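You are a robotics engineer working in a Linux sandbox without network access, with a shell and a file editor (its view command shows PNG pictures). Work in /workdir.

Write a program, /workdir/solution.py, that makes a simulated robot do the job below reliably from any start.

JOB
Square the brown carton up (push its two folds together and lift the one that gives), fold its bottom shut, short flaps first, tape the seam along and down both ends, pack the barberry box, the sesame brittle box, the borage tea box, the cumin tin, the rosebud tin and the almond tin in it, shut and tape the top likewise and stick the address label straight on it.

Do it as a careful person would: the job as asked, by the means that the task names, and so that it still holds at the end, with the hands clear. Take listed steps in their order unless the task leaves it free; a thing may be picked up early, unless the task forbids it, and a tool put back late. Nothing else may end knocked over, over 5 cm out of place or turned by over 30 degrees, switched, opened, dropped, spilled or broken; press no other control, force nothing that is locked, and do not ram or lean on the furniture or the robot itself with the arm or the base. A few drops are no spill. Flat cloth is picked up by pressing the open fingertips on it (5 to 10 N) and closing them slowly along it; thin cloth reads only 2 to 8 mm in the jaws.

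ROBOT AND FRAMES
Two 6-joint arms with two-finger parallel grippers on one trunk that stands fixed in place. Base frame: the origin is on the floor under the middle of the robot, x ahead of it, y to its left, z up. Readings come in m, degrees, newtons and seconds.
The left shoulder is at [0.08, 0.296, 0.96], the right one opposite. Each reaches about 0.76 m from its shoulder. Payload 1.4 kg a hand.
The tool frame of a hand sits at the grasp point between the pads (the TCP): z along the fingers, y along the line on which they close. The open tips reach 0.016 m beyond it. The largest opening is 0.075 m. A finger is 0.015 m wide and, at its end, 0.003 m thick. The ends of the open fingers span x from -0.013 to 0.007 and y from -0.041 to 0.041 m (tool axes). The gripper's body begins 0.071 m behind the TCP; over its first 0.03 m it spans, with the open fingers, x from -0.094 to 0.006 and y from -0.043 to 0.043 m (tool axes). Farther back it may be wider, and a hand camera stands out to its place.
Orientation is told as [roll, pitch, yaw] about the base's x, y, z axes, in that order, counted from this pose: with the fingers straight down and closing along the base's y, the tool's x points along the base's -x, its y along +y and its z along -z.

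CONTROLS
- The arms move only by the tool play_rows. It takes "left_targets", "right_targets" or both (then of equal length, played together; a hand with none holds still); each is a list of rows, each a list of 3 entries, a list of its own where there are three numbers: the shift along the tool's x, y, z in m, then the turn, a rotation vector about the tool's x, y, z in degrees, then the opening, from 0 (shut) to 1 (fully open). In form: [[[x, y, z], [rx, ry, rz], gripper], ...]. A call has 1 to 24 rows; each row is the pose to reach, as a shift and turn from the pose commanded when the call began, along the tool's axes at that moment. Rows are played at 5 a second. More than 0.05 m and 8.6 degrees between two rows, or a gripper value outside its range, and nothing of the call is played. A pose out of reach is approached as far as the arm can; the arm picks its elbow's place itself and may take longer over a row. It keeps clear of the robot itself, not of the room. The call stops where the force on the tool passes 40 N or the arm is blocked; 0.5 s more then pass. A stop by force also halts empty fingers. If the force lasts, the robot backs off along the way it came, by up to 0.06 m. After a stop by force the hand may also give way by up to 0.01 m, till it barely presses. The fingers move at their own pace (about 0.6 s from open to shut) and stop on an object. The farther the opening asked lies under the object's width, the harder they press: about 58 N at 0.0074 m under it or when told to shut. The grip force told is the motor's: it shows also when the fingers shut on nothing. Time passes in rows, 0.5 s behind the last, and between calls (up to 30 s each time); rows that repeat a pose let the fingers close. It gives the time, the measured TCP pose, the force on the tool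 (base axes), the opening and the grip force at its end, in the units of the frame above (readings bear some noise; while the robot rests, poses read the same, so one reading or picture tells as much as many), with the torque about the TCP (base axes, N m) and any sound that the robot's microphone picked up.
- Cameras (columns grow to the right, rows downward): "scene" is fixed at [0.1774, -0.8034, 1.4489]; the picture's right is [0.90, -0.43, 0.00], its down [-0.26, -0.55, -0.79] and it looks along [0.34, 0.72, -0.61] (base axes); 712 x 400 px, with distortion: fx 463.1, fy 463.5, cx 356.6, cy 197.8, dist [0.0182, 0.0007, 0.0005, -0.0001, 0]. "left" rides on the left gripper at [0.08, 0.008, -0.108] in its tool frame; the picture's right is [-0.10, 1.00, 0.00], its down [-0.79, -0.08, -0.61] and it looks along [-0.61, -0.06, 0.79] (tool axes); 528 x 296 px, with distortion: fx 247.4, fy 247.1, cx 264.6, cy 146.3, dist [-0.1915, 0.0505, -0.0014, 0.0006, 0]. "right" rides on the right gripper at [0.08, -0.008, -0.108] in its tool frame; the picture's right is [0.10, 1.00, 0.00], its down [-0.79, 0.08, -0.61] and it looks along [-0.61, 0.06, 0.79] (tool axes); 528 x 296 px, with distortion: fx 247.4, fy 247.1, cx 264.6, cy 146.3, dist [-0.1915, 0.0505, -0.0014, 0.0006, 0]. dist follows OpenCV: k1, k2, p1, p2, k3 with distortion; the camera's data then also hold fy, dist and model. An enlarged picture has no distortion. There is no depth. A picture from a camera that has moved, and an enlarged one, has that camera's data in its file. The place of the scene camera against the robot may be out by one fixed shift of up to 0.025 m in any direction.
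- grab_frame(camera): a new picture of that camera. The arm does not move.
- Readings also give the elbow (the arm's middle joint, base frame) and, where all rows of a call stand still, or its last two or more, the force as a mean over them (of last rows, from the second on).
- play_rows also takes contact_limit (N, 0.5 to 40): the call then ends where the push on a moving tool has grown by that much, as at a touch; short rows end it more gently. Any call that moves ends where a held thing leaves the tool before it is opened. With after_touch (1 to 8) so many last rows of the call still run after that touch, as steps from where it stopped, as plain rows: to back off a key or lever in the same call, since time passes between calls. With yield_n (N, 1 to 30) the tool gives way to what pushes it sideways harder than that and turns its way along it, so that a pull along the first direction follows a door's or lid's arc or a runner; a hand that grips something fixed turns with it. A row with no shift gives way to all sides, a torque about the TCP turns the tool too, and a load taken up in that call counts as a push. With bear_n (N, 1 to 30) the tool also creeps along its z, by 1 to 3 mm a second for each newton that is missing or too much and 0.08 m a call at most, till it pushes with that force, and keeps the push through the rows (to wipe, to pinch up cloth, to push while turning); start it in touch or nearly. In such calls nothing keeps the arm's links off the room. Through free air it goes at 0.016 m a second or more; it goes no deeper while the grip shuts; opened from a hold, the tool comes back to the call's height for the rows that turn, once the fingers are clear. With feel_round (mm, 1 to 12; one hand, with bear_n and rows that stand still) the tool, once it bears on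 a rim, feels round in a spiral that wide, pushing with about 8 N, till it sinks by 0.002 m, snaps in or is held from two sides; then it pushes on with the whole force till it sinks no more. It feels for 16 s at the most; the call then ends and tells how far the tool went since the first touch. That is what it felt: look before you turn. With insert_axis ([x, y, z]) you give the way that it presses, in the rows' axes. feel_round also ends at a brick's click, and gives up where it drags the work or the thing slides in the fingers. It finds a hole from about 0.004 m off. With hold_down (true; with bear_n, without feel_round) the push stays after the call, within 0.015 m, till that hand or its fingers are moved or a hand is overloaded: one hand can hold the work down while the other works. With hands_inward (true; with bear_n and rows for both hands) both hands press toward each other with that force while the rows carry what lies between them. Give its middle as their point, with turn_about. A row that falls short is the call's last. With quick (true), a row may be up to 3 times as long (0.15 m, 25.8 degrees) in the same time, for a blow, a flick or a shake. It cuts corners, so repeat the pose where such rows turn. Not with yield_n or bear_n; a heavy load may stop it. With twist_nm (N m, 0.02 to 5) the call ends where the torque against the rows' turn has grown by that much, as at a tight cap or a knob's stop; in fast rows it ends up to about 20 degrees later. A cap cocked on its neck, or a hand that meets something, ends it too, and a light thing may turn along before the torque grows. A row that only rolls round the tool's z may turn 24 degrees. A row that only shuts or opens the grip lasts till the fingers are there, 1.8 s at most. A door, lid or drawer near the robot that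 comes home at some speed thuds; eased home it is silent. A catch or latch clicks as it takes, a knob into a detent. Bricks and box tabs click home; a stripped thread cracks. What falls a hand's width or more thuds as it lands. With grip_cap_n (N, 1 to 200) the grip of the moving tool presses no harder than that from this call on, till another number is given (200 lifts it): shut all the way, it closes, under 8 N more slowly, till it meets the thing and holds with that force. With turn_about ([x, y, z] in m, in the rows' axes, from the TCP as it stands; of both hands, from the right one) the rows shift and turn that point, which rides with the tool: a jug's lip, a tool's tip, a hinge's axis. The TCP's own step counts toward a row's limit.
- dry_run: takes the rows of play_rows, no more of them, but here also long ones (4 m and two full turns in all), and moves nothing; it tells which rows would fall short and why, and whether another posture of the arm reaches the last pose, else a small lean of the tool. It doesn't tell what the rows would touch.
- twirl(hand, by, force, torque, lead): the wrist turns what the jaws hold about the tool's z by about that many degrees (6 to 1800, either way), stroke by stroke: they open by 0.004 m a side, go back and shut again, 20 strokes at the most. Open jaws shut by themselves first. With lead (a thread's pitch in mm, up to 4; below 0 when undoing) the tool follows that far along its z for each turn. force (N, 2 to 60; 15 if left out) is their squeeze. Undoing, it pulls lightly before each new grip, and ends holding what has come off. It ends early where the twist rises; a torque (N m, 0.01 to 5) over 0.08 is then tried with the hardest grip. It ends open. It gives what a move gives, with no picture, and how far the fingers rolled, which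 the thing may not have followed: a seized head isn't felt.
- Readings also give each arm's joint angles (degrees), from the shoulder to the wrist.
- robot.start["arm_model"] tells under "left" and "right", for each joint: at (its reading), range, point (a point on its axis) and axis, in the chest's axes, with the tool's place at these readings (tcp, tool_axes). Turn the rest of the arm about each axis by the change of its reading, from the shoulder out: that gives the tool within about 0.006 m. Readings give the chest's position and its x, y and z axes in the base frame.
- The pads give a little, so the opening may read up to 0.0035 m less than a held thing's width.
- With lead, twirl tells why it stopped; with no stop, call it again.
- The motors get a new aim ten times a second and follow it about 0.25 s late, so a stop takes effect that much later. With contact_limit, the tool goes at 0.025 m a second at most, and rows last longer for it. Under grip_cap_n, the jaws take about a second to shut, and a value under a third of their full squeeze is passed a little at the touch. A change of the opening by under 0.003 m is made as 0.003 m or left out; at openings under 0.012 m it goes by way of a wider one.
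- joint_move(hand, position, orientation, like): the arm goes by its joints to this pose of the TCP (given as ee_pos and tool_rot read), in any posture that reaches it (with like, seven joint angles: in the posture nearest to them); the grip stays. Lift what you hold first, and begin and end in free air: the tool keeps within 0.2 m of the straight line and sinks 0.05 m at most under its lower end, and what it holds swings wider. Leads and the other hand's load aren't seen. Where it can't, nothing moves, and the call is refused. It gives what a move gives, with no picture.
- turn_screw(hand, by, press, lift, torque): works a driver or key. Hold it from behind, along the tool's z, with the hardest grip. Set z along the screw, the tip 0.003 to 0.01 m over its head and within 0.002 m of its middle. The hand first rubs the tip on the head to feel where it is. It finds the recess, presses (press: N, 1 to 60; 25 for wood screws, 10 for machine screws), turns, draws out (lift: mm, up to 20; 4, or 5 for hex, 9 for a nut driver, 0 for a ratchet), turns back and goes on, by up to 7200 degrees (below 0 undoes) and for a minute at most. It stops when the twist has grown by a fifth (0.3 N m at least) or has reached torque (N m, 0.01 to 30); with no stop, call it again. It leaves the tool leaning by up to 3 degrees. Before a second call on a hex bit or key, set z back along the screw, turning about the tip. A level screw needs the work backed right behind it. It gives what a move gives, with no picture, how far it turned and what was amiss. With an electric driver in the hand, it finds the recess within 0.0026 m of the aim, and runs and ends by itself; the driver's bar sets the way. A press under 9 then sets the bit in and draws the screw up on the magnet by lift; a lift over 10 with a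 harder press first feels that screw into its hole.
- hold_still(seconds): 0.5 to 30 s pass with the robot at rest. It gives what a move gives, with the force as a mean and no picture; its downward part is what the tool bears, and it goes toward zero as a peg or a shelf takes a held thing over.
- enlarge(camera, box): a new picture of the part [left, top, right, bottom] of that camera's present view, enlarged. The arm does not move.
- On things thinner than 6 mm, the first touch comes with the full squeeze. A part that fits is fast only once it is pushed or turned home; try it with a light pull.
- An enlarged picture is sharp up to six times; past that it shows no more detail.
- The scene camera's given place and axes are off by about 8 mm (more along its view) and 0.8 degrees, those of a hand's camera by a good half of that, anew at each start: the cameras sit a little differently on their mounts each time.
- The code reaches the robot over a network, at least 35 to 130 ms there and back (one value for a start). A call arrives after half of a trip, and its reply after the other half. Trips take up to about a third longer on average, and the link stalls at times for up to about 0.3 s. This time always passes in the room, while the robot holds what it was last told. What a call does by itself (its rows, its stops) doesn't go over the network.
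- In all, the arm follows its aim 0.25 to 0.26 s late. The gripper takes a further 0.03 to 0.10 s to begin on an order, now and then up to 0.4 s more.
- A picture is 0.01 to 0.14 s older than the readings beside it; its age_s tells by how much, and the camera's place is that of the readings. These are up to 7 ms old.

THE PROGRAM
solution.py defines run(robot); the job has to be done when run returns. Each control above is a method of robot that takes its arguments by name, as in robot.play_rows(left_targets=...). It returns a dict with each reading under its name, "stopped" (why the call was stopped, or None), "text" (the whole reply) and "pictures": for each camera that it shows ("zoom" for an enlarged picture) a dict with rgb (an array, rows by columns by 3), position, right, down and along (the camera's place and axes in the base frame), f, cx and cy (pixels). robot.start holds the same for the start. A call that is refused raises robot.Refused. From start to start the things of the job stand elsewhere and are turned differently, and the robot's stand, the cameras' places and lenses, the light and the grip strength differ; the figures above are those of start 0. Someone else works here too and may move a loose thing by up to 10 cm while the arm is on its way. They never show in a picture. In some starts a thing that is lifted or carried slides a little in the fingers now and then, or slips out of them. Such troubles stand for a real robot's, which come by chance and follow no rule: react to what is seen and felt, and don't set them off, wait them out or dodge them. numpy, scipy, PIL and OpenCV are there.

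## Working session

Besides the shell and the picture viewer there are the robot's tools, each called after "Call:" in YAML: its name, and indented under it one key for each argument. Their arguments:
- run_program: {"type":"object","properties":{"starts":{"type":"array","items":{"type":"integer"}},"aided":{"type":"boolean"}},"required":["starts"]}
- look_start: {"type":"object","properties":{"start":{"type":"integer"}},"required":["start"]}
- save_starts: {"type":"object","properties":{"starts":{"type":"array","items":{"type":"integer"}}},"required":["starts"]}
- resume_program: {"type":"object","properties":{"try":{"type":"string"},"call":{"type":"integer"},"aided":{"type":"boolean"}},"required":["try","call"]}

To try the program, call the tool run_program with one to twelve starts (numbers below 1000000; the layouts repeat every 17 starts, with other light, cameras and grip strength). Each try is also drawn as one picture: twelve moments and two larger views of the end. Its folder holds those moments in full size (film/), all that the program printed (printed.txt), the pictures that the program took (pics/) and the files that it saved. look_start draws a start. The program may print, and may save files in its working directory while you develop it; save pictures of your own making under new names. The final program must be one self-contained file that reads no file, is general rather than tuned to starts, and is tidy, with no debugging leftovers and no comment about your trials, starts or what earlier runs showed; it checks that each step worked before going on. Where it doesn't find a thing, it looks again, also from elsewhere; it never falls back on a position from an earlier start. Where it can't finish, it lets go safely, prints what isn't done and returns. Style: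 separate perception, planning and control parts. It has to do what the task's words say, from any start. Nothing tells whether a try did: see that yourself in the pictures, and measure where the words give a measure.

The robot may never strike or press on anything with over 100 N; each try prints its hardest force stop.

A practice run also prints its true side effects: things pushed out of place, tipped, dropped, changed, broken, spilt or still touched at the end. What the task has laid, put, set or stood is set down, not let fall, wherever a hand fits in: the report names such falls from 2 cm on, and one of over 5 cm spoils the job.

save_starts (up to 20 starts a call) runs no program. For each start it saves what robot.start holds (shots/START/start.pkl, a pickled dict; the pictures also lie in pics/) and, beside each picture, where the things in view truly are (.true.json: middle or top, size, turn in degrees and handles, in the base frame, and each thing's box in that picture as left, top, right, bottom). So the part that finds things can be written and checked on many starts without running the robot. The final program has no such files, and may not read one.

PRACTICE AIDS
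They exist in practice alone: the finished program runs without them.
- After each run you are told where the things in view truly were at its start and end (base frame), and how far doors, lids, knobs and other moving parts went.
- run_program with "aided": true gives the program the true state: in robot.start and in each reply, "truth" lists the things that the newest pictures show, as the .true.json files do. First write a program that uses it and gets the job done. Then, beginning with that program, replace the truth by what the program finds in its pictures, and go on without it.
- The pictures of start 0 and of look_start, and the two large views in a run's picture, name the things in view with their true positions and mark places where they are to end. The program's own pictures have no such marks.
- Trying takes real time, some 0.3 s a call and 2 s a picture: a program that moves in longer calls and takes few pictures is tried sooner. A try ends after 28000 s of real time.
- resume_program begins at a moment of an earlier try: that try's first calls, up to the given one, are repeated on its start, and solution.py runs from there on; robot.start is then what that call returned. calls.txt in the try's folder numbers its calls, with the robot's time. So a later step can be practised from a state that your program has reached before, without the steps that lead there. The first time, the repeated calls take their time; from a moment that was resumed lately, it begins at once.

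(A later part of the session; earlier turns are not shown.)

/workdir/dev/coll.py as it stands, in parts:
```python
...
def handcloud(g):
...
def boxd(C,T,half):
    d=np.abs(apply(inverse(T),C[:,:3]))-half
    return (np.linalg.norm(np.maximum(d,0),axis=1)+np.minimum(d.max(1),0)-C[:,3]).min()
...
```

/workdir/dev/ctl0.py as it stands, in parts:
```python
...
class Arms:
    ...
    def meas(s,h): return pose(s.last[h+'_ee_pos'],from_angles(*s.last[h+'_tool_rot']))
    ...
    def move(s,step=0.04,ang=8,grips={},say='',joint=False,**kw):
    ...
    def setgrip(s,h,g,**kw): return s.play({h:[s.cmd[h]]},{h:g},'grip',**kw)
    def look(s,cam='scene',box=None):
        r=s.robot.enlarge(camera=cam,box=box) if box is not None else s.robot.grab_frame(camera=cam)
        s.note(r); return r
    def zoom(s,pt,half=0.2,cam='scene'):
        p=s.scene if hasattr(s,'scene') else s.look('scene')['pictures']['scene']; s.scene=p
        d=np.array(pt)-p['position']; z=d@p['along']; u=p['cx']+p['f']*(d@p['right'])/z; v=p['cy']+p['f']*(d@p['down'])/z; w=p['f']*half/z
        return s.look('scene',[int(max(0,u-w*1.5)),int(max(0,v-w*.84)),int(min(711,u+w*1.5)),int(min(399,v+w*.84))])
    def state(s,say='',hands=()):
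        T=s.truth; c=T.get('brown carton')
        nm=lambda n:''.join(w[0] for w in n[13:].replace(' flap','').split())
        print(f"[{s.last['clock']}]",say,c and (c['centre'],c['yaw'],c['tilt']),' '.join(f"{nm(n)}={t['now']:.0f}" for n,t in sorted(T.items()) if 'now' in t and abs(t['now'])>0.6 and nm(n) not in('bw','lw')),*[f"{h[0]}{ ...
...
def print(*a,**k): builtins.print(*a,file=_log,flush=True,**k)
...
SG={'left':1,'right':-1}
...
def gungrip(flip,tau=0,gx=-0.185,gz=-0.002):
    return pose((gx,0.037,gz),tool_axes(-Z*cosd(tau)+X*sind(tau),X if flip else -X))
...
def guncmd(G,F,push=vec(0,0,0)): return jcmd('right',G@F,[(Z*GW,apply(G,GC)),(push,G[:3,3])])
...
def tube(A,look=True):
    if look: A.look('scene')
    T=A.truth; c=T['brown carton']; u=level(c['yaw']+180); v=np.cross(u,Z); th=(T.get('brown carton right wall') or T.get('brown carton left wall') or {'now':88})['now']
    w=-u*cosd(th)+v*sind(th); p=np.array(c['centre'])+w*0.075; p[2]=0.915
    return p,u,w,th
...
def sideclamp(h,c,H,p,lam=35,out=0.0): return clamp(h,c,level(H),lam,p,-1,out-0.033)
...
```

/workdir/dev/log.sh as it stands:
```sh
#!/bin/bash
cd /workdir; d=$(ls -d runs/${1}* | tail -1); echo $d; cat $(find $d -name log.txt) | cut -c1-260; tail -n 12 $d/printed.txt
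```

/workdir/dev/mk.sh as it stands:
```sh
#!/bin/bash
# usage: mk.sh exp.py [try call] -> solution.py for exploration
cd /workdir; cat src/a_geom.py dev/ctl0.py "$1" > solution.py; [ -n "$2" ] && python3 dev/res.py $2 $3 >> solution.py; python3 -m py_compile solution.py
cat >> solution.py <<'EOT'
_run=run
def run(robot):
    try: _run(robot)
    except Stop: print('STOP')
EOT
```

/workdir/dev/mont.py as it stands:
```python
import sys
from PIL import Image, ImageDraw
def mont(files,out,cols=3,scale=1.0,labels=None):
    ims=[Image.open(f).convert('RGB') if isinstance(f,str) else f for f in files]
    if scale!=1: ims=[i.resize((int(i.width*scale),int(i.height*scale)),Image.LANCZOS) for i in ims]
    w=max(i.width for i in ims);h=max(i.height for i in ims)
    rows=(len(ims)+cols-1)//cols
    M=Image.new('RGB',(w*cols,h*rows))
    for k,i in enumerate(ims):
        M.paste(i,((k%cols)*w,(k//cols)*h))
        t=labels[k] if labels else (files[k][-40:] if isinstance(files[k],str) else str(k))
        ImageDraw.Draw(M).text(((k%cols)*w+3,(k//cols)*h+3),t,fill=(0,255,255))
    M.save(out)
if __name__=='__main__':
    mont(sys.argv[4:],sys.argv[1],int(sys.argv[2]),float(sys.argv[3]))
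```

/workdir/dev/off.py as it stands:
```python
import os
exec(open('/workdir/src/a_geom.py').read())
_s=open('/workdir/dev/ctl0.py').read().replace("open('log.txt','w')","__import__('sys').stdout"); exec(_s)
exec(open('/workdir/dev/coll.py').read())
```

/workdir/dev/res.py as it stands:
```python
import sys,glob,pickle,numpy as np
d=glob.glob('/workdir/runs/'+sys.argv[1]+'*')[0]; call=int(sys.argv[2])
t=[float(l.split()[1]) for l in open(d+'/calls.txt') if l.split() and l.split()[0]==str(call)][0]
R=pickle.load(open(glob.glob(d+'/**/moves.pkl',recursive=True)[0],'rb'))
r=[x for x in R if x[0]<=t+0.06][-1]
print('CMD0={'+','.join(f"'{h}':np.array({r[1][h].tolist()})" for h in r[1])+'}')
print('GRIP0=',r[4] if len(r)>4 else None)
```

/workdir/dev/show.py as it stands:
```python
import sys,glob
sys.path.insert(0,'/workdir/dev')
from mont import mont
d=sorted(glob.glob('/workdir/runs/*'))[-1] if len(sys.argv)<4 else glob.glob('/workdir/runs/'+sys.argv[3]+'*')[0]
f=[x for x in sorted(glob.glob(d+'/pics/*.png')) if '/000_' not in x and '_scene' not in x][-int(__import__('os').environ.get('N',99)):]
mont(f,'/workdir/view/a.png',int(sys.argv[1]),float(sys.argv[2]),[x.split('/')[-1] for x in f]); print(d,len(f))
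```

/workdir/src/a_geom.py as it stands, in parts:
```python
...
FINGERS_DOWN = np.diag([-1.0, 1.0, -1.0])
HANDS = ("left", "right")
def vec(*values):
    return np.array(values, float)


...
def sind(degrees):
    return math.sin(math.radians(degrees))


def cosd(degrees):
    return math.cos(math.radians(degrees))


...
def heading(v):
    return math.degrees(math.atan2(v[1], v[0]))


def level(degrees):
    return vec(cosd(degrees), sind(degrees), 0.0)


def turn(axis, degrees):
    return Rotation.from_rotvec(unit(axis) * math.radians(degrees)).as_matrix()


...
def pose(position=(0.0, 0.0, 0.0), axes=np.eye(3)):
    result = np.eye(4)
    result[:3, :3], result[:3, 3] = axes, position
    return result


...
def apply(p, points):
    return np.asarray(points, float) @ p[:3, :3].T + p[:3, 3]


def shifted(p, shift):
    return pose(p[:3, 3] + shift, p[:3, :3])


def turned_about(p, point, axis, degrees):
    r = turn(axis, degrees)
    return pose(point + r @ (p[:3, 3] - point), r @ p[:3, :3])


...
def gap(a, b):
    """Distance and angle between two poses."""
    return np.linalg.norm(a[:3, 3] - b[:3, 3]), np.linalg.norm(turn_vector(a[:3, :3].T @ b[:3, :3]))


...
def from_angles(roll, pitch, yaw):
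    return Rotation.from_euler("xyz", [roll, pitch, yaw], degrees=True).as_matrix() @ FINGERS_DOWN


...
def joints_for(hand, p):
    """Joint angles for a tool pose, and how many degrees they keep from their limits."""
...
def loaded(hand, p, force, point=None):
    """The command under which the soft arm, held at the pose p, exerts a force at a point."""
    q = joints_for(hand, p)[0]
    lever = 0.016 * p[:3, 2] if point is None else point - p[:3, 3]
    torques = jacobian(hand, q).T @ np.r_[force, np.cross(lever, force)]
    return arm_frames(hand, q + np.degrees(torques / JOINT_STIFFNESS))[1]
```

```bash
cd /workdir; cat >> dev/ctl0.py <<'EOT'
def quarter(A,c0,H0,c1,H1,height,F=8,g=0.6,p0=58,p1=-32,lam=55,grab=True):
    """clamp at c0, turn a quarter, set down at c1. height(angle)=least clamp height"""
    S=lambda h,c,H,p,out=0: sideclamp(h,c,H,p,lam,out)
    def L(c,H,p,F,w=0.5): return {h:loaded(h,S(h,c,H,p),-SG[h]*level(H)*F+Z*w) for h in HANDS}
    if grab:
        A.move(**{h:S(h,c0+Z*0.03,H0,p0,0.06) for h in HANDS},grips={h:g for h in HANDS},joint=True)
    A.move(**{h:S(h,c0,H0,p0,0.025) for h in HANDS})
    E={h:S(h,c0,H0,p0,0.025)[:3,3]-A.meas(h)[:3,3] for h in HANDS}; print('err',E)
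    put=lambda D: {h:shifted(D[h],E[h]) for h in HANDS}
    A.move(**put(L(c0,H0,p0,0,0)),step=0.008); A.move(**put(L(c0,H0,p0,F,0)),step=0.008); A.look(); A.state('clamped',HANDS)
    R=[L(c0+Z*0.02,H0,p0,F)]
    for k in np.linspace(0,1,13)[1:]:
        c=c0+(c1-c0)*k; c[2]=height(90*k)+0.018; R.append(L(c,H0+(H1-H0)*min(1,k*1.6),p0+(p1-p0)*k,F))
    A.move(**{h:[put(r)[h] for r in R[:7]] for h in HANDS}); A.look(); A.state('half',HANDS)
    A.move(**{h:[put(r)[h] for r in R[7:]] for h in HANDS}); A.look(); A.state('turned',HANDS)
    A.move(**put(L(c1-Z*0.004,H1,p1,F,0)),step=0.008); A.look(); A.state('down',HANDS)
    A.move(**put({h:S(h,c1,H1,p1,0.03) for h in HANDS}),step=0.01); A.look(); A.state('free',HANDS)
EOT
cat > dev/t1.py <<'EOT'
def run(robot):
    A=Arms(robot); h='right'; F=gungrip(True,20)
    G2=pose((0.44,-0.21,0.77),turn(Z,70))
    A.move(right=guncmd(shifted(G2,Z*0.15),F),joint=True)
    A.move(right=guncmd(shifted(G2,Z*0.02),F)); A.move(right=guncmd(shifted(G2,-Z*0.002),F),step=0.015); A.move(right=G2@F); A.setgrip(h,1.0)
    A.move(right=shifted(G2@F,Z*0.12)); A.look(); print(A.truth.get('red tape gun'))
    c,u,w,th=tube(A); print(c,heading(u)); c[2]=0.862
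    quarter(A,c,heading(u)-90,vec(0.40,0,0.85),90,lambda a:0.74+0.11*sind(a)+0.122*cosd(a))
    c=vec(0.40,0,0.85)
    A.move(**{h:sideclamp(h,c-X*0.014,90,58,55,0.03) for h in HANDS})
    quarter(A,c-X*0.014,90,vec(0.40,0,0.815),90,lambda a:0.74+0.11*cosd(a)+0.075*sind(a),grab=False)
    A.move(**{h:shifted(A.cmd[h],Z*0.08+SG[h]*Y*0.04) for h in HANDS}); A.zoom(c,0.2); A.look('left')
    print({k:v for k,v in A.truth.items() if k in('brown carton','brown carton inside')})
EOT
dev/mk.sh dev/t1.py 046 257
```

```text
(no output)
```

Call:
resume_program:
  try: "046_start13"
  call: 257
  aided: true

```text
start 13: the program ran to its end; ended at 325 s after 10 calls; force stops 0; side effects: none; picture: runs/047_start13/film.png
truly, at the start (base frame, m): brown carton middle [0.398, 0.084, 0.742], turned -90.0 degrees; barberry box middle [0.627, 0.404, 0.758], turned -34.0 degrees; brown carton inside top [0.353, 0.084, 0.818], turned -90.0 degrees; sesame brittle box middle [0.387, 0.292, 0.755], turned 38.0 degrees; borage tea box middle [0.587, 0.266, 0.76], turned -62.0 degrees; cumin tin middle [0.424, 0.397, 0.759], turned -56.0 degrees; rosebud tin middle [0.282, 0.316, 0.76], turned 137.0 degrees; almond tin middle [0.305, 0.409, 0.76], turned -60.0 degrees; address label middle [0.558, -0.449, 0.815], turned -81.0 degrees; brown carton back bottom flap middle [0.308, -0.065, 0.751], turned to 0.0 degrees (shut 90.0, open 0.0); brown carton right bottom flap middle [0.311, -0.1, 0.744], turned to -0.0 degrees (shut 90.0, open 0.0); brown carton front bottom flap middle [0.309, 0.085, 0.742], turned to 0.0 degrees (shut 90.0, open 0.0); brown carton left bottom flap middle [0.313, 0.12, 0.748], turned to 0.0 degrees (shut 90.0, open 0.0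); brown carton back wall middle [0.397, -0.066, 0.751], turned to 178.0 degrees (shut 90.0, open 0.0); brown carton right wall middle [0.396, -0.101, 0.744], turned to 2.0 degrees (shut 90.0, open 0.0); brown carton left wall middle [0.398, 0.119, 0.748], turned to 2.0 degrees (shut 90.0, open 0.0)
truly, at the end (base frame, m): brown carton middle [0.391, -0.075, 0.866], turned -26.0 degrees; barberry box middle [0.627, 0.404, 0.758], turned -34.0 degrees; brown carton inside top [0.425, -0.006, 0.911], turned -26.0 degrees; sesame brittle box middle [0.387, 0.292, 0.755], turned 38.0 degrees; borage tea box middle [0.587, 0.266, 0.76], turned -62.0 degrees; cumin tin middle [0.424, 0.397, 0.759], turned -56.0 degrees; rosebud tin middle [0.282, 0.316, 0.76], turned 137.0 degrees; almond tin middle [0.305, 0.409, 0.76], turned -60.0 degrees; address label middle [0.558, -0.449, 0.815], turned -81.0 degrees; red tape gun middle [0.346, -0.326, 0.769], turned 69.0 degrees; brown carton back bottom flap middle [0.447, 0.026, 0.917], turned to 90.3 degrees (shut 90.0, open 0.0); brown carton back top flap middle [0.464, 0.061, 0.778], turned to -1.3 degrees (shut 90.0, open 0.0); brown carton left bottom flap middle [0.361, 0.024, 0.913], turned to 90.0 degrees (shut 90.0, open 0.0); brown carton left wall middle [0.327, 0.042, 0.866], turned to 87.4 degrees (shut 90.0, open 0.0); brown carton left top flap middle [0.326, 0.042, 0.782], turned to -1.3 degrees (shut 90.0, open 0.0); brown carton front bottom flap middle [0.408, -0.04, 0.917], turned to 90.3 degrees (shut 90.0, open 0.0)
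truly, parts that move: brown carton back bottom flap turns from 90 (shut) to 0 (open) degrees: 0 at the start, 0 to 90.3 on the way, 90.3 at the end; brown carton right bottom flap turns from 90 (shut) to 0 (open) degrees: -0 at the start, -0 to 90 on the way, 90 at the end; brown carton front bottom flap turns from 90 (shut) to 0 (open) degrees: 0 at the start, 0 to 90.3 on the way, 90.3 at the end; brown carton left bottom flap turns from 90 (shut) to 0 (open) degrees: 0 at the start, 0 to 90 on the way, 90 at the end; brown carton back wall turns from 90 (shut) to 0 (open) degrees: 178 at the start, 92.6 to 178 on the way, 92.6 at the end; brown carton right wall turns from 90 (shut) to 0 (open) degrees: 2 at the start, 2 to 2 on the way, 2 at the end; brown carton left wall turns from 90 (shut) to 0 (open) degrees: 2 at the start, 2 to 87.4 on the way, 87.4 at the end; brown carton back top flap turns from 90 (shut) to 0 (open) degrees: -6.7 at the start, -7 to -1.3 on the way, -1.3 at the end
```

```bash
cd /workdir; dev/log.sh
```

```text
runs/047_start13
{'name': 'red tape gun', 'centre': [0.346, -0.326, 0.769], 'size': [0.307, 0.125, 0.058], 'yaw': 69.0, 'tilt': 0, 'foot_top_z': [0.74, 0.798], 'handles': [[0.329, -0.42, 0.769]]}
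[ 0.4269 -0.0092  0.915 ] 154.0
  !! margin left -9.924630430625655 [array([ -3.,  29., 113.,  14., -71., 128.])]
[324.8]  l [0.4468 0.1363 0.874 ] err[-38.9   7.1 -22.9] 17.9d F[-5.4 -2.   1.1] w0.0447 r [ 0.3704 -0.2686  0.8127] err[-11.2 -65.3 -19.4] 55.9d F[-3.7 -0.4 -0.7] w0.0448  left hand out of reach, approached as far as the arm can: row 16 (row 16: joint 6 at it
STOP
```

```bash
cd /workdir; cat > dev/t0.py <<'EOT'
exec(open('/workdir/dev/off.py').read())
for p in(58,52,46):
  print(p,[[round(joints_for(h,sideclamp(h,vec(.427,-.009,z),H,p,55,o))[1]) for h in HANDS] for H,z,o in((64,.89,.04),(64,.86,.025),(64,.86,0),(55,.86,.025),(75,.86,.025))],[[round(joints_for(h,sideclamp(h,vec(x,0,.85),90,p,55,o))[1]) for h in HANDS] for x,o in((.385,.03),(.36,.03))])
for p in(-32,-38,-44):
  print(p,[[round(joints_for(h,sideclamp(h,vec(x,0,z),90,p,55,o))[1]) for h in HANDS[:1]] for x in(.40,.38) for z,o in((.89,0),(.85,0),(.85,.03),(.815,.03))])
EOT
python3 dev/t0.py
```

```text
58 [[-3, 6], [3, 9], [10, 13], [-23, 11], [24, 10]] [[10, 10], [5, 5]]
52 [[-4, 8], [1, 10], [9, 15], [-23, 12], [23, 12]] [[12, 12], [7, 7]]
46 [[-5, 11], [0, 12], [8, 17], [-22, 13], [23, 15]] [[16, 16], [10, 10]]
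-32 [[16], [23], [16], [22], [20], [28], [21], [27]]
-38 [[7], [14], [8], [13], [12], [19], [12], [18]]
-44 [[-3], [4], [-2], [3], [3], [10], [4], [9]]
```

```bash
cd /workdir; python3 - <<'EOT'
s=open('dev/ctl0.py').read()
s=s.replace("""    S=lambda h,c,H,p,out=0: sideclamp(h,c,H,p,lam,out)
""","""    S=lambda h,c,H,p,out=0: sideclamp(h,c,H,p,lam,out)@(pose((0,0,.016))@pose(axes=turn(Y,dl*(h=='left')))@pose((0,0,-.016)))
""").replace("lam=55,grab=True)","lam=55,grab=True,dl=0)").replace("S(h,c0+Z*0.03,H0,p0,0.06)","S(h,c0+Z*0.01,H0,p0,0.035)")
open('dev/ctl0.py','w').write(s)
EOT
cat > dev/t0.py <<'EOT'
exec(open('/workdir/dev/off.py').read())
c=vec(.427,-.009,.862); u=level(154); B=pose(vec(.427,-.009,.83),turn(Z,154))
for lam in(55,50,45):
 for d in(0,8,14):
  for H in(64,55):
    T=sideclamp('left',c,H,56,lam,0); t=apply(T,(0,0,.016)); T=turned_about(T,t,Z,d)
    B=pose(vec(.427,-.009,.83),turn(Z,H+90))
    print(lam,d,H,[round(joints_for('left',shifted(T,level(H)*o))[1]) for o in(0,.035)],round(1000*boxd(put(T,handcloud(.6))[[i for i,p in enumerate(handcloud(.6)) if p[2]<-.02]],B,vec(.11,.075,.091))))
EOT
python3 dev/t0.py
```

```text
55 0 64 [10, -1] 4
55 0 55 [-14, -27] 4
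55 8 64 [24, 17] -7
55 8 55 [8, -2] -7
55 14 64 [32, 27] -16
55 14 55 [20, 13] -16
50 0 64 [15, 6] -2
50 0 55 [-3, -14] -2
50 8 64 [27, 21] -16
50 8 55 [14, 6] -16
50 14 64 [34, 29] -19
50 14 55 [23, 17] -19
45 0 64 [19, 12] -11
45 0 55 [4, -5] -11
45 8 64 [29, 24] -18
45 8 55 [18, 11] -18
45 14 64 [34, 31] -24
45 14 55 [26, 21] -24
```

```bash
cd /workdir; sed -i 's/quarter(A,c,heading(u)-90,/quarter(A,c,72,/' dev/t1.py; dev/mk.sh dev/t1.py 046 257
```

```text
(no output)
```

Call:
resume_program:
  try: "046_start13"
  call: 257
  aided: true

```text
start 13: the program ran to its end; ended at 348 s after 27 calls; force stops 1, the hardest at 40 N; side effects: pc carton back bottom is still touched; picture: runs/048_start13/film.png
truly, at the start (base frame, m): brown carton middle [0.398, 0.084, 0.742], turned -90.0 degrees; barberry box middle [0.627, 0.404, 0.758], turned -34.0 degrees; brown carton inside top [0.353, 0.084, 0.818], turned -90.0 degrees; sesame brittle box middle [0.387, 0.292, 0.755], turned 38.0 degrees; borage tea box middle [0.587, 0.266, 0.76], turned -62.0 degrees; cumin tin middle [0.424, 0.397, 0.759], turned -56.0 degrees; rosebud tin middle [0.282, 0.316, 0.76], turned 137.0 degrees; almond tin middle [0.305, 0.409, 0.76], turned -60.0 degrees; address label middle [0.558, -0.449, 0.815], turned -81.0 degrees; brown carton back bottom flap middle [0.308, -0.065, 0.751], turned to 0.0 degrees (shut 90.0, open 0.0); brown carton right bottom flap middle [0.311, -0.1, 0.744], turned to -0.0 degrees (shut 90.0, open 0.0); brown carton front bottom flap middle [0.309, 0.085, 0.742], turned to 0.0 degrees (shut 90.0, open 0.0); brown carton left bottom flap middle [0.313, 0.12, 0.748], turned to 0.0 degrees (shut 90.0, open 0.0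); brown carton back wall middle [0.397, -0.066, 0.751], turned to 178.0 degrees (shut 90.0, open 0.0); brown carton right wall middle [0.396, -0.101, 0.744], turned to 2.0 degrees (shut 90.0, open 0.0); brown carton left wall middle [0.398, 0.119, 0.748], turned to 2.0 degrees (shut 90.0, open 0.0)
truly, at the end (base frame, m): brown carton middle [0.429, -0.07, 0.893], turned -19.0 degrees; barberry box middle [0.627, 0.404, 0.758], turned -34.0 degrees; brown carton inside top [0.456, 0.009, 0.922], turned -19.0 degrees; sesame brittle box middle [0.387, 0.292, 0.755], turned 38.0 degrees; borage tea box middle [0.587, 0.266, 0.76], turned -62.0 degrees; cumin tin middle [0.424, 0.397, 0.759], turned -56.0 degrees; rosebud tin middle [0.282, 0.316, 0.76], turned 137.0 degrees; address label middle [0.558, -0.449, 0.815], turned -81.0 degrees; brown carton front top flap middle [0.423, -0.086, 0.806], turned to -1.2 degrees (shut 90.0, open 0.0); brown carton left bottom flap middle [0.389, 0.031, 0.925], turned to 90.0 degrees (shut 90.0, open 0.0); brown carton back bottom flap middle [0.475, 0.044, 0.921], turned to 90.3 degrees (shut 90.0, open 0.0); brown carton front bottom flap middle [0.444, -0.026, 0.935], turned to 90.3 degrees (shut 90.0, open 0.0); brown carton left wall middle [0.351, 0.037, 0.878], turned to 87.4 degrees (shut 90.0, open 0.0); brown carton left top flap middle [0.345, 0.022, 0.795], turned to -0.4 degrees (shut 90.0, open 0.0); brown carton right bottom flap middle [0.529, -0.014, 0.924], turned to 90.0 degrees (shut 90.0, open 0.0); brown carton back top flap middle [0.478, 0.054, 0.777], turned to 1.5 degrees (shut 90.0, open 0.0)
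truly, parts that move: brown carton back bottom flap turns from 90 (shut) to 0 (open) degrees: 0 at the start, 0 to 90.3 on the way, 90.3 at the end; brown carton right bottom flap turns from 90 (shut) to 0 (open) degrees: -0 at the start, -0 to 90 on the way, 90 at the end; brown carton front bottom flap turns from 90 (shut) to 0 (open) degrees: 0 at the start, 0 to 90.3 on the way, 90.3 at the end; brown carton left bottom flap turns from 90 (shut) to 0 (open) degrees: 0 at the start, 0 to 90 on the way, 90 at the end; brown carton back wall turns from 90 (shut) to 0 (open) degrees: 178 at the start, 178 to 178 on the way, 178 at the end; brown carton right wall turns from 90 (shut) to 0 (open) degrees: 2 at the start, 2 to 87.4 on the way, 87.4 at the end; brown carton left wall turns from 90 (shut) to 0 (open) degrees: 2 at the start, 2 to 87.4 on the way, 87.4 at the end; brown carton left top flap turns from 90 (shut) to 0 (open) degrees: -1.3 at the start, -1.3 to -0.4 on the way, -0.4 at the end
```

```bash
cd /workdir; dev/log.sh
```

```text
runs/048_start13
{'name': 'red tape gun', 'centre': [0.346, -0.318, 0.769], 'size': [0.307, 0.125, 0.058], 'yaw': 67.0, 'tilt': 0, 'foot_top_z': [0.74, 0.798], 'handles': [[0.325, -0.411, 0.769]]}
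[ 0.4269 -0.0092  0.915 ] 154.0
err {'left': array([ 0.0196, -0.0165,  0.0189]), 'right': array([0.002 , 0.0027, 0.0028])}
[332.9] clamped ([0.395, -0.078, 0.866], -21.0, 90) bb=90 bt=-1 fb=90 ft=1 lb=90 lt=-1 rb=90 rw=87 l[0.4516 0.0806 0.8642] F[ 4.8  9.1 -2.9] r[ 0.3939 -0.0935  0.8687] F[-2.6 -8.8 -1.2]
[335.7] half ([0.401, -0.072, 0.866], -20.0, 90) bb=90 fb=90 ft=1 lb=90 lt=-1 rb=90 rw=87 l[0.4172 0.0539 0.9441] F[-0.5 -0.1 -0.2] r[ 0.4027 -0.066   0.9506] F[-4.  -0.2 -1.6]
[337.9] turned ([0.401, -0.073, 0.866], -20.0, 90) bb=90 fb=90 ft=2 lb=90 lt=-1 rb=90 rw=87 l[0.4181 0.0501 0.9379] F[-3.6  0.1 10.9] r[ 0.4163 -0.0523  0.9389] F[-5.3 -1.2 10.9]
[339.2] down ([0.401, -0.071, 0.866], -20.0, 90) bb=90 bt=1 fb=90 lb=90 lt=-1 rb=90 rw=87 l[0.4201 0.0516 0.9363] F[-0.3  5.  16.3] r[ 0.4185 -0.0505  0.9377] F[-0.3 -5.7 17.8]
[341.2] free ([0.401, -0.072, 0.866], -20.0, 90) bb=90 bt=1 fb=90 lb=90 lt=-1 rb=90 rw=87 l[0.4195 0.0656 0.9354] F[-0.7 -7.6 14.5] r[ 0.4207 -0.0663  0.936 ] F[-5.2  9.9 15.7]
err {'left': array([-0.0192, -0.0095, -0.0806]), 'right': array([0.0023, 0.0024, 0.0026])}
  !! margin left -17.738443647361777 [array([ -30.,   57.,  159., -106.,  -28.,   73.])]
[346.5]  l [0.4095 0.1222 0.9337] err[ 50.5  41.6 159.5] 22.7d F[2.6 1.1 7.7] w0.0409 r [ 0.3776 -0.1017  0.8554] err[ -2.9 -14.   -2. ] 0.7d F[ 0.9  0.6 -0.3] w0.0448 stopped in row 4 (left hand): the force on the tool passed its limit a stops so far: 2, the 
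  !! margin left -19.04714206351514 [array([ -32.,   56.,  158., -107.,  -33.,   73.])]
[347.7]  l [0.4099 0.119  0.9351] err[ 62.7  64.4 146.3] 22.7d F[ 1.1  1.9 11.3] w0.0442 r [ 0.3719 -0.0841  0.8622] err[  3.2 -22.4  -9.8] 4.4d F[-0.4 -1.3  0.4] w0.0448  left hand out of reach, approached as far as the arm can: row 3 (row 3: joint 4 at its e
STOP
```

```bash
cd /workdir; ls runs/048*/pics | head -30; python3 dev/mont.py view/a.png 2 0.9 $(ls runs/048*/pics/*_scene.png | sed -n '2,5p'); tail -25 runs/048*/calls.txt | cut -c1-150 | head -14
```

```text
310_left.json
310_left.png
318_scene.json
318_scene.png
319_scene.json
319_scene.png
325_scene.json
325_scene.png
327_scene.json
327_scene.png
329_scene.json
329_scene.png
331_scene.json
331_scene.png
333_scene.json
333_scene.png
260 316.4 s play_rows
261 317.4 s play_rows
262 318.2 s play_rows
263 319.4 s play_rows
264 320.6 s play_rows
265 320.8 s grab_frame
266 320.9 s grab_frame
267 326.5 s play_rows
268 328.7 s play_rows
269 329.5 s play_rows
270 331.3 s play_rows
271 332.9 s play_rows
272 333.0 s grab_frame
273 335.7 s play_rows
```

View /workdir/view/a.png

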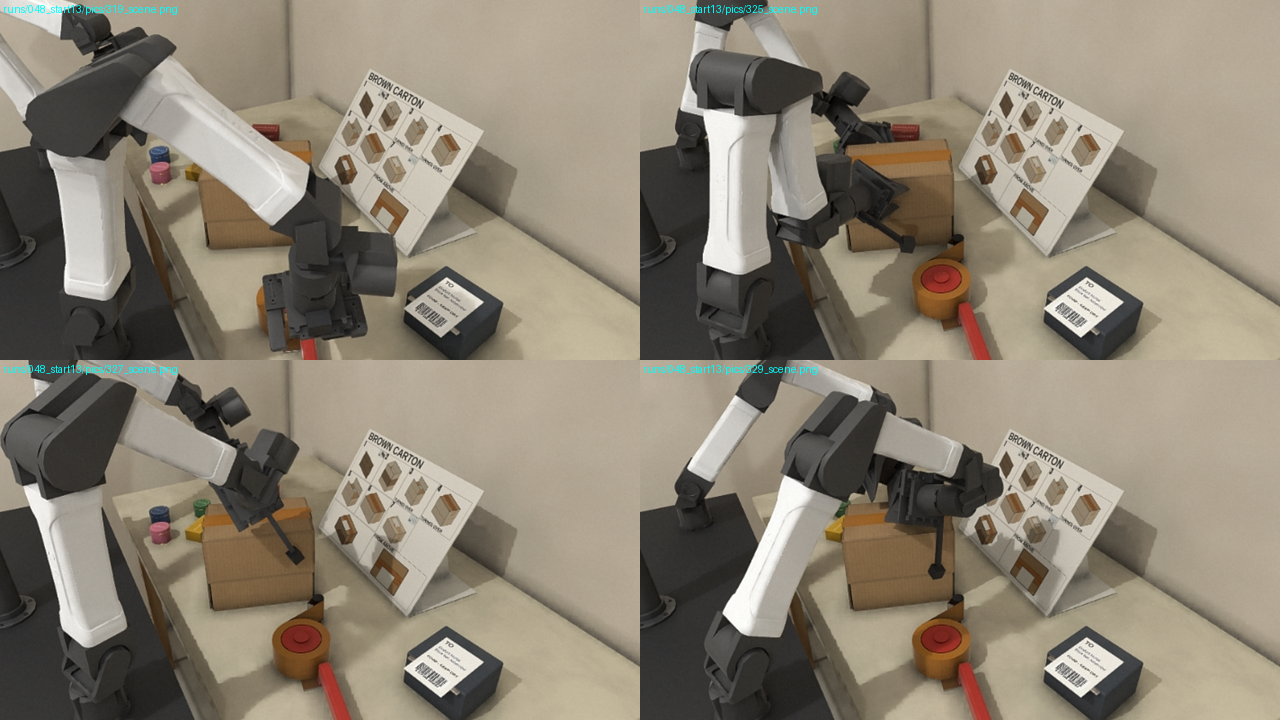

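```bash
cd /workdir; cat > dev/mv.py <<'EOT'
import sys,glob,pickle
exec(open('/workdir/dev/off.py').read())
R=pickle.load(open(glob.glob('/workdir/runs/'+sys.argv[1]+'*/**/moves.pkl',recursive=True)[0],'rb'))
t0,t1=float(sys.argv[2]),float(sys.argv[3])
for t,cmd,r,bad,g in R:
    if t0<=t<=t1:
        for h in (sys.argv[4:] or HANDS):
            q=joints_for(h,cmd[h])[0]; M=pose(r[h+'_ee_pos'],from_angles(*r[h+'_tool_rot'])); qm=joints_for(h,M)[0]
            print(t,h[0],cmd[h][:3,3],M[:3,3],'q',q.round(),'dq',(q-qm).round(1),r[h+'_ft_force'],bad)
EOT
python3 dev/mv.py 048 326 336
```

```text
326.5 l [0.4582 0.1122 0.8769] [0.4375 0.1277 0.8558] q [ -8.  24. 134. -26. -63. 101.] dq [-1.4  1.4 -2.3 -8.5 -1.5 -5.1] [0.2, -0.2, 0.0] False
326.5 r [ 0.4036 -0.2054  0.8078] [ 0.4039 -0.2085  0.8079] q [ 12.  14. 154. -38.  13. -27.] dq [ 0.3  0.3  0.1 -0.7  0.3  0.3] [-2.0, 0.5, 0.3] False
328.7 l [0.4582 0.1122 0.8769] [0.4375 0.1277 0.8558] q [ -8.  24. 134. -26. -63. 101.] dq [-1.4  1.4 -2.3 -8.5 -1.5 -5.1] [-0.1, -0.4, 0.6] False
328.7 r [ 0.3808 -0.1257  0.8769] [ 0.3806 -0.1261  0.8745] q [ 30.  14. 168. -73.  11. -66.] dq [ 0.1  0.3  0.2 -1.3 -0.2  0.1] [-0.8, -1.1, -4.7] False
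329.5 l [0.4551 0.1027 0.8669] [0.4355 0.1192 0.848 ] q [-10.  26. 135. -32. -62.  99.] dq [-1.6  1.6 -2.3 -8.2 -0.9 -5.1] [-0.7, 0.9, 1.4] False
329.5 r [ 0.3839 -0.1162  0.8669] [ 0.3819 -0.1189  0.8641] q [ 32.  19. 166. -77.   9. -66.] dq [ 0.2  0.3 -0.4 -0.8 -0.2  0.6] [-1.2, -1.3, 3.2] False
331.3 l [0.4669 0.0625 0.8857] [0.4508 0.0858 0.8597] q [-16.  26. 131. -33. -57.  92.] dq [-1.9  1.1 -3.2 -6.1 -1.6 -3.7] [-4.3, 3.6, 1.2] False
331.3 r [ 0.3937 -0.0898  0.8696] [ 0.3937 -0.0955  0.868 ] q [ 36.  20. 161. -73.   5. -65.] dq [ 0.2 -0.2 -0.6  0.5  1.1  0.7] [-0.5, -1.9, 0.1] False
332.9 l [0.4417 0.0368 0.8913] [0.4516 0.0806 0.8642] q [-19.  26. 131. -33. -63.  92.] dq [-3.8  1.2 -2.8 -5.3 -7.1 -4.3] [4.8, 9.1, -2.9] False
332.9 r [ 0.3914 -0.0588  0.8935] [ 0.3939 -0.0935  0.8687] q [ 37.  20. 159. -76.  11. -65.] dq [ 1.3 -0.7 -2.  -2.8  6.7  0.6] [-2.6, -8.8, -1.2] False
335.7 l [0.4277 0.0416 0.967 ] [0.4172 0.0539 0.9441] q [-20.  16. 104.  26. -55.  67.] dq [-0.3 -0.5 -1.9 -2.8 -2.4 -0.8] [-0.5, -0.1, -0.2] False
335.7 r [ 0.404  -0.0652  0.9535] [ 0.4027 -0.066   0.9506] q [ 20.   7. 120.  13.  51. -60.] dq [-0.3  0.3 -0.6  0.2  1.   0. ] [-4.0, -0.2, -1.6] False
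```

```bash
cd /workdir; cat >> dev/ctl0.py <<'EOT'
def angles_of(R): return [float(x) for x in Rotation.from_matrix(R@FINGERS_DOWN.T).as_euler('xyz',degrees=True)]
def jump(A,h,T):
    r=A.robot.joint_move(hand=h,position=[float(x) for x in T[:3,3]],orientation=angles_of(T[:3,:3])); A.last=r; A.cmd[h]=T
    print('jump',h,(T[:3,3]-A.meas(h)[:3,3]),round(gap(T,A.meas(h))[1],1),r['stopped'])
EOT
cat > dev/t2.py <<'EOT'
def run(robot):
    A=Arms(robot); c,u,w,th=tube(A); c[2]=0.862; H=72; p=58
    S=lambda h,c,out=0: sideclamp(h,c,H,p,55,out)
    jump(A,'left',S('left',c+Z*0.01,0.035))
    A.move(**{h:S(h,c,0.0) for h in HANDS},step=0.01); A.look(); A.state('touch',HANDS)
    for F,z in((4,0),(8,0),(8,0.005),(8,0.01),(8,0.02),(8,0.03),(8,0.05)):
        A.move(**{h:loaded(h,S(h,c+Z*z),-SG[h]*level(H)*F+Z*0.5) for h in HANDS},step=0.008); A.look(); A.state(f'{F} {z}',HANDS)
        if z in(0.005,0.03): A.look('right'); A.look('left')
EOT
dev/mk.sh dev/t2.py 048 268
```

```text
(no output)
```

Call:
resume_program:
  try: "048_start13"
  call: 268
  aided: true

```text
start 13: the program ran to its end; ended at 340 s after 22 calls; force stops 0; side effects: pc carton is still touched; pc carton back is still touched; picture: runs/049_start13/film.png
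truly, at the start (base frame, m): brown carton middle [0.398, 0.084, 0.742], turned -90.0 degrees; barberry box middle [0.627, 0.404, 0.758], turned -34.0 degrees; brown carton inside top [0.353, 0.084, 0.818], turned -90.0 degrees; sesame brittle box middle [0.387, 0.292, 0.755], turned 38.0 degrees; borage tea box middle [0.587, 0.266, 0.76], turned -62.0 degrees; cumin tin middle [0.424, 0.397, 0.759], turned -56.0 degrees; rosebud tin middle [0.282, 0.316, 0.76], turned 137.0 degrees; almond tin middle [0.305, 0.409, 0.76], turned -60.0 degrees; address label middle [0.558, -0.449, 0.815], turned -81.0 degrees; brown carton back bottom flap middle [0.308, -0.065, 0.751], turned to 0.0 degrees (shut 90.0, open 0.0); brown carton right bottom flap middle [0.311, -0.1, 0.744], turned to -0.0 degrees (shut 90.0, open 0.0); brown carton front bottom flap middle [0.309, 0.085, 0.742], turned to 0.0 degrees (shut 90.0, open 0.0); brown carton left bottom flap middle [0.313, 0.12, 0.748], turned to 0.0 degrees (shut 90.0, open 0.0); brown carton back wall middle [0.397, -0.066, 0.751], turned to 178.0 degrees (shut 90.0, open 0.0); brown carton right wall middle [0.396, -0.101, 0.744], turned to 2.0 degrees (shut 90.0, open 0.0); brown carton left wall middle [0.398, 0.119, 0.748], turned to 2.0 degrees (shut 90.0, open 0.0)
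truly, at the end (base frame, m): brown carton middle [0.393, -0.081, 0.866], turned -21.0 degrees; barberry box middle [0.627, 0.404, 0.758], turned -34.0 degrees; brown carton inside top [0.42, -0.009, 0.911], turned -21.0 degrees; almond tin middle [0.305, 0.409, 0.76], turned -60.0 degrees; address label middle [0.558, -0.449, 0.815], turned -81.0 degrees; brown carton front bottom flap middle [0.406, -0.045, 0.917], turned to 90.2 degrees (shut 90.0, open 0.0); brown carton back wall middle [0.454, 0.06, 0.866], turned to 92.6 degrees (shut 90.0, open 0.0); brown carton back bottom flap middle [0.44, 0.024, 0.917], turned to 90.3 degrees (shut 90.0, open 0.0); brown carton right bottom flap middle [0.493, -0.036, 0.913], turned to 90.0 degrees (shut 90.0, open 0.0); brown carton front top flap middle [0.393, -0.08, 0.778], turned to 1.2 degrees (shut 90.0, open 0.0); brown carton back top flap middle [0.454, 0.06, 0.778], turned to 0.3 degrees (shut 90.0, open 0.0); brown carton left wall middle [0.319, 0.03, 0.866], turned to 87.4 degrees (shut 90.0, open 0.0); brown carton right wall middle [0.528, -0.051, 0.866], turned to 87.4 degrees (shut 90.0, open 0.0); brown carton left top flap middle [0.318, 0.03, 0.782], turned to -1.3 degrees (shut 90.0, open 0.0); brown carton right top flap middle [0.527, -0.051, 0.782], turned to 0.6 degrees (shut 90.0, open 0.0); red tape gun middle [0.391, -0.298, 0.769], turned 77.0 degrees
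truly, parts that move: brown carton back bottom flap turns from 90 (shut) to 0 (open) degrees: 0 at the start, 0 to 90.3 on the way, 90.3 at the end; brown carton right bottom flap turns from 90 (shut) to 0 (open) degrees: -0 at the start, -0 to 90 on the way, 90 at the end; brown carton front bottom flap turns from 90 (shut) to 0 (open) degrees: 0 at the start, 0 to 90.3 on the way, 90.2 at the end; brown carton left bottom flap turns from 90 (shut) to 0 (open) degrees: 0 at the start, 0 to 90 on the way, 90 at the end; brown carton back wall turns from 90 (shut) to 0 (open) degrees: 178 at the start, 92.6 to 178 on the way, 92.6 at the end; brown carton right wall turns from 90 (shut) to 0 (open) degrees: 2 at the start, 2 to 87.4 on the way, 87.4 at the end; brown carton left wall turns from 90 (shut) to 0 (open) degrees: 2 at the start, 2 to 87.4 on the way, 87.4 at the end; brown carton left top flap turns from 90 (shut) to 0 (open) degrees: -1.3 at the start, -1.3 to -1.3 on the way, -1.3 at the end
```

```bash
cd /workdir; dev/log.sh | sed 's/[a-z][a-z]=[-0-9]* //g'; N=4 python3 dev/show.py 2 1
```

```text
runs/049_start13
jump left [ 0.0003 -0.0016  0.0001] 0.5 None
[331.2] touch ([0.394, -0.081, 0.866], -25.0, 90) l[0.4514 0.0824 0.871 ] F[-0.2  1.7  1.9] r[ 0.3917 -0.0992  0.8647] F[-0.9 -2.   2.8]
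[332.7] 4 0 ([0.395, -0.081, 0.869], -25.0, 91) l[0.451  0.0809 0.8713] F[1.3 5.7 0.2] r[ 0.3923 -0.0969  0.8679] F[-3.4 -7.1 -2.9]
[334.0] 8 0 ([0.396, -0.081, 0.87], -25.0, 91) l[0.4512 0.0799 0.8713] F[1.1 8.  0.3] r[ 0.393  -0.0957  0.8689] F[-2.9 -7.5  2.1]
[334.9] 8 0.005 ([0.395, -0.081, 0.871], -25.0, 92) l[0.4503 0.0799 0.872 ] F[ 2.8  5.4 -3.4] r[ 0.3928 -0.0959  0.8703] F[-2.7 -7.2 -2.7]
[336.0] 8 0.01 ([0.39, -0.079, 0.871], -21.0, 92) l[0.4494 0.0793 0.8755] F[ 2.9  7.5 -1.5] r[ 0.3887 -0.0942  0.8705] F[-3.4 -8.7 -6.9]
[337.2] 8 0.02 ([0.394, -0.08, 0.867], -18.0, 90) l[0.4497 0.0794 0.8855] F[ 2.2  6.7 -1.4] r[ 0.3874 -0.0938  0.8782] F[-2.5 -7.1 -6. ]
[338.3] 8 0.03 ([0.397, -0.083, 0.873], -21.0, 92) l[0.45   0.0788 0.895 ] F[ 2.7  7.9 -1.9] r[ 0.3875 -0.0943  0.8871] F[-3.6 -7.6 -3.3]
[339.8] 8 0.05 ([0.393, -0.081, 0.866], -21.0, 90) l[0.4489 0.0789 0.9165] F[ 1.6  5.8 -4. ] r[ 0.3861 -0.0943  0.906 ] F[-3.6 -7.3 -1.8]
/workdir/runs/049_start13 4
```

View /workdir/view/a.png

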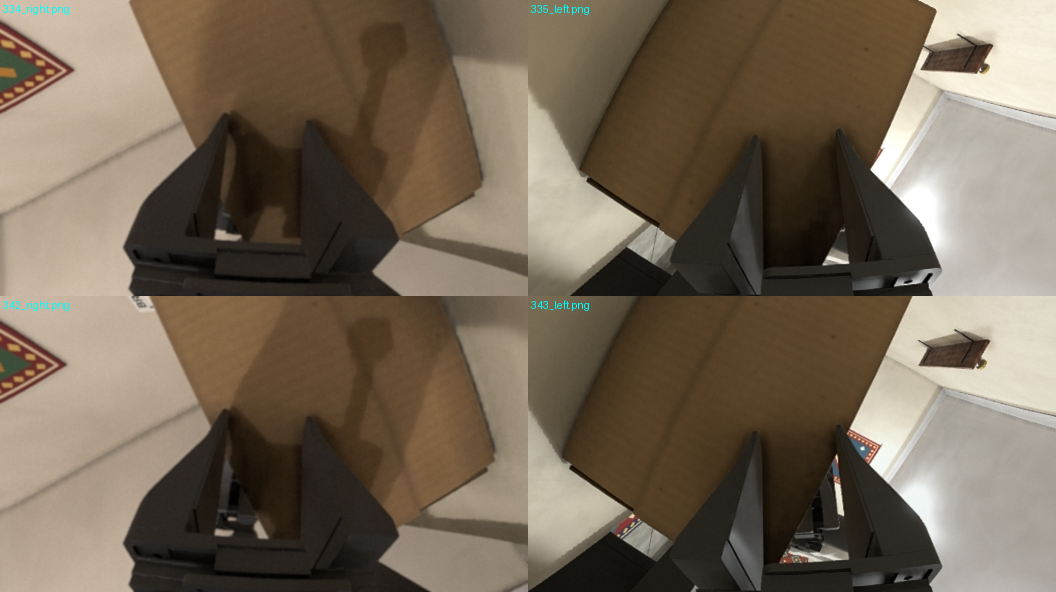

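```bash
cd /workdir; cat > dev/t2.py <<'EOT'
def run(robot):
    A=Arms(robot); c,u,w,th=tube(A); c[2]=0.855; H=72; p=58
    S=lambda h,c,out=0: sideclamp(h,c,H,p,60,out)
    jump(A,'left',S('left',c+Z*0.01,0.025))
    A.move(**{h:S(h,c,0.0) for h in HANDS},step=0.01,grips={h:0.35 for h in HANDS}); A.look(); A.state('touch',HANDS)
    for F,z in((6,0),(14,0),(14,0.005),(14,0.01),(14,0.02),(14,0.03),(14,0.05),(10,0.05),(7,0.05),(5,0.05)):
        A.move(**{h:loaded(h,S(h,c+Z*z),-SG[h]*level(H)*F+Z*0.5) for h in HANDS},step=0.008); A.look(); A.state(f'{F} {z}',HANDS)
EOT
dev/mk.sh dev/t2.py 048 268
```

```text
(no output)
```

Call:
resume_program:
  try: "048_start13"
  call: 268
  aided: true

```text
start 13: the program ran to its end; ended at 344 s after 24 calls; force stops 0; side effects: pc carton is still touched; pc carton back is still touched; picture: runs/050_start13/film.png
truly, at the start (base frame, m): brown carton middle [0.398, 0.084, 0.742], turned -90.0 degrees; barberry box middle [0.627, 0.404, 0.758], turned -34.0 degrees; brown carton inside top [0.353, 0.084, 0.818], turned -90.0 degrees; sesame brittle box middle [0.387, 0.292, 0.755], turned 38.0 degrees; borage tea box middle [0.587, 0.266, 0.76], turned -62.0 degrees; cumin tin middle [0.424, 0.397, 0.759], turned -56.0 degrees; rosebud tin middle [0.282, 0.316, 0.76], turned 137.0 degrees; almond tin middle [0.305, 0.409, 0.76], turned -60.0 degrees; address label middle [0.558, -0.449, 0.815], turned -81.0 degrees; brown carton back bottom flap middle [0.308, -0.065, 0.751], turned to 0.0 degrees (shut 90.0, open 0.0); brown carton right bottom flap middle [0.311, -0.1, 0.744], turned to -0.0 degrees (shut 90.0, open 0.0); brown carton front bottom flap middle [0.309, 0.085, 0.742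], turned to 0.0 degrees (shut 90.0, open 0.0); brown carton left bottom flap middle [0.313, 0.12, 0.748], turned to 0.0 degrees (shut 90.0, open 0.0); brown carton back wall middle [0.397, -0.066, 0.751], turned to 178.0 degrees (shut 90.0, open 0.0); brown carton right wall middle [0.396, -0.101, 0.744], turned to 2.0 degrees (shut 90.0, open 0.0); brown carton left wall middle [0.398, 0.119, 0.748], turned to 2.0 degrees (shut 90.0, open 0.0)
truly, at the end (base frame, m): brown carton middle [0.393, -0.079, 0.915], turned -26.0 degrees; barberry box middle [0.627, 0.404, 0.758], turned -34.0 degrees; brown carton inside top [0.43, -0.009, 0.955], turned -26.0 degrees; almond tin middle [0.305, 0.409, 0.76], turned -60.0 degrees; address label middle [0.558, -0.449, 0.815], turned -81.0 degrees; brown carton back wall middle [0.465, 0.056, 0.906], turned to 92.6 degrees (shut 90.0, open 0.0); brown carton front bottom flap middle [0.414, -0.044, 0.964], turned to 90.2 degrees (shut 90.0, open 0.0); brown carton back bottom flap middle [0.453, 0.023, 0.959], turned to 90.3 degrees (shut 90.0, open 0.0); brown carton front top flap middle [0.385, -0.08, 0.827], turned to 1.0 degrees (shut 90.0, open 0.0); brown carton back top flap middle [0.457, 0.055, 0.818], turned to -0.9 degrees (shut 90.0, open 0.0); brown carton left wall middle [0.329, 0.037, 0.919], turned to 87.4 degrees (shut 90.0, open 0.0); brown carton right bottom flap middle [0.5, -0.041, 0.952], turned to 90.0 degrees (shut 90.0, open 0.0); brown carton right wall middle [0.529, -0.06, 0.903], turned to 87.4 degrees (shut 90.0, open 0.0); brown carton left top flap middle [0.32, 0.036, 0.835], turned to -1.3 degrees (shut 90.0, open 0.0); brown carton right top flap middle [0.521, -0.062, 0.818], turned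 to 0.6 degrees (shut 90.0, open 0.0); red tape gun middle [0.391, -0.298, 0.769], turned 77.0 degrees
truly, parts that move: brown carton back bottom flap turns from 90 (shut) to 0 (open) degrees: 0 at the start, 0 to 90.3 on the way, 90.3 at the end; brown carton right bottom flap turns from 90 (shut) to 0 (open) degrees: -0 at the start, -0 to 90 on the way, 90 at the end; brown carton front bottom flap turns from 90 (shut) to 0 (open) degrees: 0 at the start, 0 to 90.3 on the way, 90.2 at the end; brown carton left bottom flap turns from 90 (shut) to 0 (open) degrees: 0 at the start, 0 to 90 on the way, 90 at the end; brown carton back wall turns from 90 (shut) to 0 (open) degrees: 178 at the start, 92.6 to 178 on the way, 92.6 at the end; brown carton right wall turns from 90 (shut) to 0 (open) degrees: 2 at the start, 2 to 87.4 on the way, 87.4 at the end; brown carton left wall turns from 90 (shut) to 0 (open) degrees: 2 at the start, 2 to 87.4 on the way, 87.4 at the end; brown carton back top flap turns from 90 (shut) to 0 (open) degrees: -1.3 at the start, -1.3 to -0.8 on the way, -0.9 at the end
```

```bash
cd /workdir; dev/log.sh | sed 's/[a-z][a-z]=[-0-9]* //g'
```

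```text
runs/050_start13
jump left [-0.0002 -0.0029 -0.0005] 0.4 None
[331.4] touch ([0.392, -0.082, 0.866], -25.0, 90) l[0.4505 0.081  0.8615] F[ 2.9  0.1 -3.2] r[ 0.3918 -0.1002  0.8574] F[-0.4 -1.   2. ]
[332.9] 6 0 ([0.394, -0.081, 0.869], -25.0, 91) l[0.4502 0.0796 0.8614] F[2.4 7.3 0.4] r[ 0.3938 -0.0977  0.861 ] F[-4.7 -6.9 -2.5]
  !! margin right -0.8643052701013971 [array([ 34.,  26., 159., -89.,  22., -65.])]
[334.6] 14 0 ([0.394, -0.081, 0.871], -25.0, 92) l[0.4493 0.0774 0.8621] F[ 3.6 14.9  0.4] r[ 0.3936 -0.0958  0.8638] F[ -3.1 -13.6  -3.5]
[335.5] 14 0.005 ([0.394, -0.081, 0.874], -24.0, 93) l[0.4479 0.078  0.8625] F[ 5.  11.9 -2.8] r[ 0.3939 -0.0957  0.8662] F[ -4.9 -13.8  -2.1]
[336.5] 14 0.01 ([0.394, -0.081, 0.877], -24.0, 93) l[0.4459 0.0785 0.8643] F[ 4.3 13.9 -1.3] r[ 0.3934 -0.096   0.8697] F[ -4.4 -14.4  -1.9]
[337.6] 14 0.02 ([0.394, -0.081, 0.886], -24.0, 94) l[0.4463 0.0787 0.8727] F[ 3.2 10.9 -4.7] r[ 0.3931 -0.0958  0.8789] F[ -5.2 -13.9  -2.5]
[338.8] 14 0.03 ([0.392, -0.08, 0.895], -24.0, 94) l[0.4466 0.0791 0.881 ] F[ 4.  11.9 -2.5] r[ 0.392  -0.0948  0.8887] F[ -4.8 -12.7  -2.4]
[340.1] 14 0.05 ([0.392, -0.08, 0.915], -25.0, 94) l[0.4465 0.0792 0.901 ] F[ 4.  13.2 -3.1] r[ 0.3917 -0.0949  0.9085] F[ -5.3 -13.4  -3.4]
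[341.4] 10 0.05 ([0.392, -0.079, 0.915], -25.0, 94) l[0.4482 0.0806 0.9003] F[ 1.1  9.3 -2.1] r[ 0.3924 -0.0948  0.9082] F[ -3.2 -10.6  -3.9]
[342.5] 7 0.05 ([0.393, -0.079, 0.916], -25.0, 94) l[0.4502 0.0809 0.9026] F[ 2.4  6.2 -1.7] r[ 0.3927 -0.0957  0.9088] F[-2.4 -6.6  0.6]
[343.6] 5 0.05 ([0.393, -0.079, 0.915], -26.0, 93) l[0.451  0.0816 0.9044] F[ 2.9  3.8 -3.9] r[ 0.3929 -0.096   0.9081] F[-1.4 -5.1  0.6]
```

```bash
cd /workdir; cat > dev/t1.py <<'EOT'
def run(robot):
    A=Arms(robot); A.strict=False
    c,u,w,th=tube(A); c[2]=0.86; K=dict(F=11,g=0.45,p0=55,p1=-35,lam=61,grab=False)
    jump(A,'left',sideclamp('left',c+Z*0.01,74,55,61,0.025))
    quarter(A,c,74,vec(0.40,0,0.85),90,lambda a:0.74+0.11*sind(a)+0.122*cosd(a),**K)
    c=vec(0.40,0,0.85)
    A.move(**{h:sideclamp(h,c-X*0.014,90,55,61,0.03) for h in HANDS})
    quarter(A,c-X*0.014,90,vec(0.40,0,0.815),90,lambda a:0.74+0.11*cosd(a)+0.075*sind(a),**K)
    A.move(**{h:shifted(A.cmd[h],Z*0.08+SG[h]*Y*0.04) for h in HANDS}); A.zoom(c,0.2)
    print({k:v for k,v in A.truth.items() if k in('brown carton','brown carton inside')})
EOT
dev/mk.sh dev/t1.py 048 268
```

```text
(no output)
```

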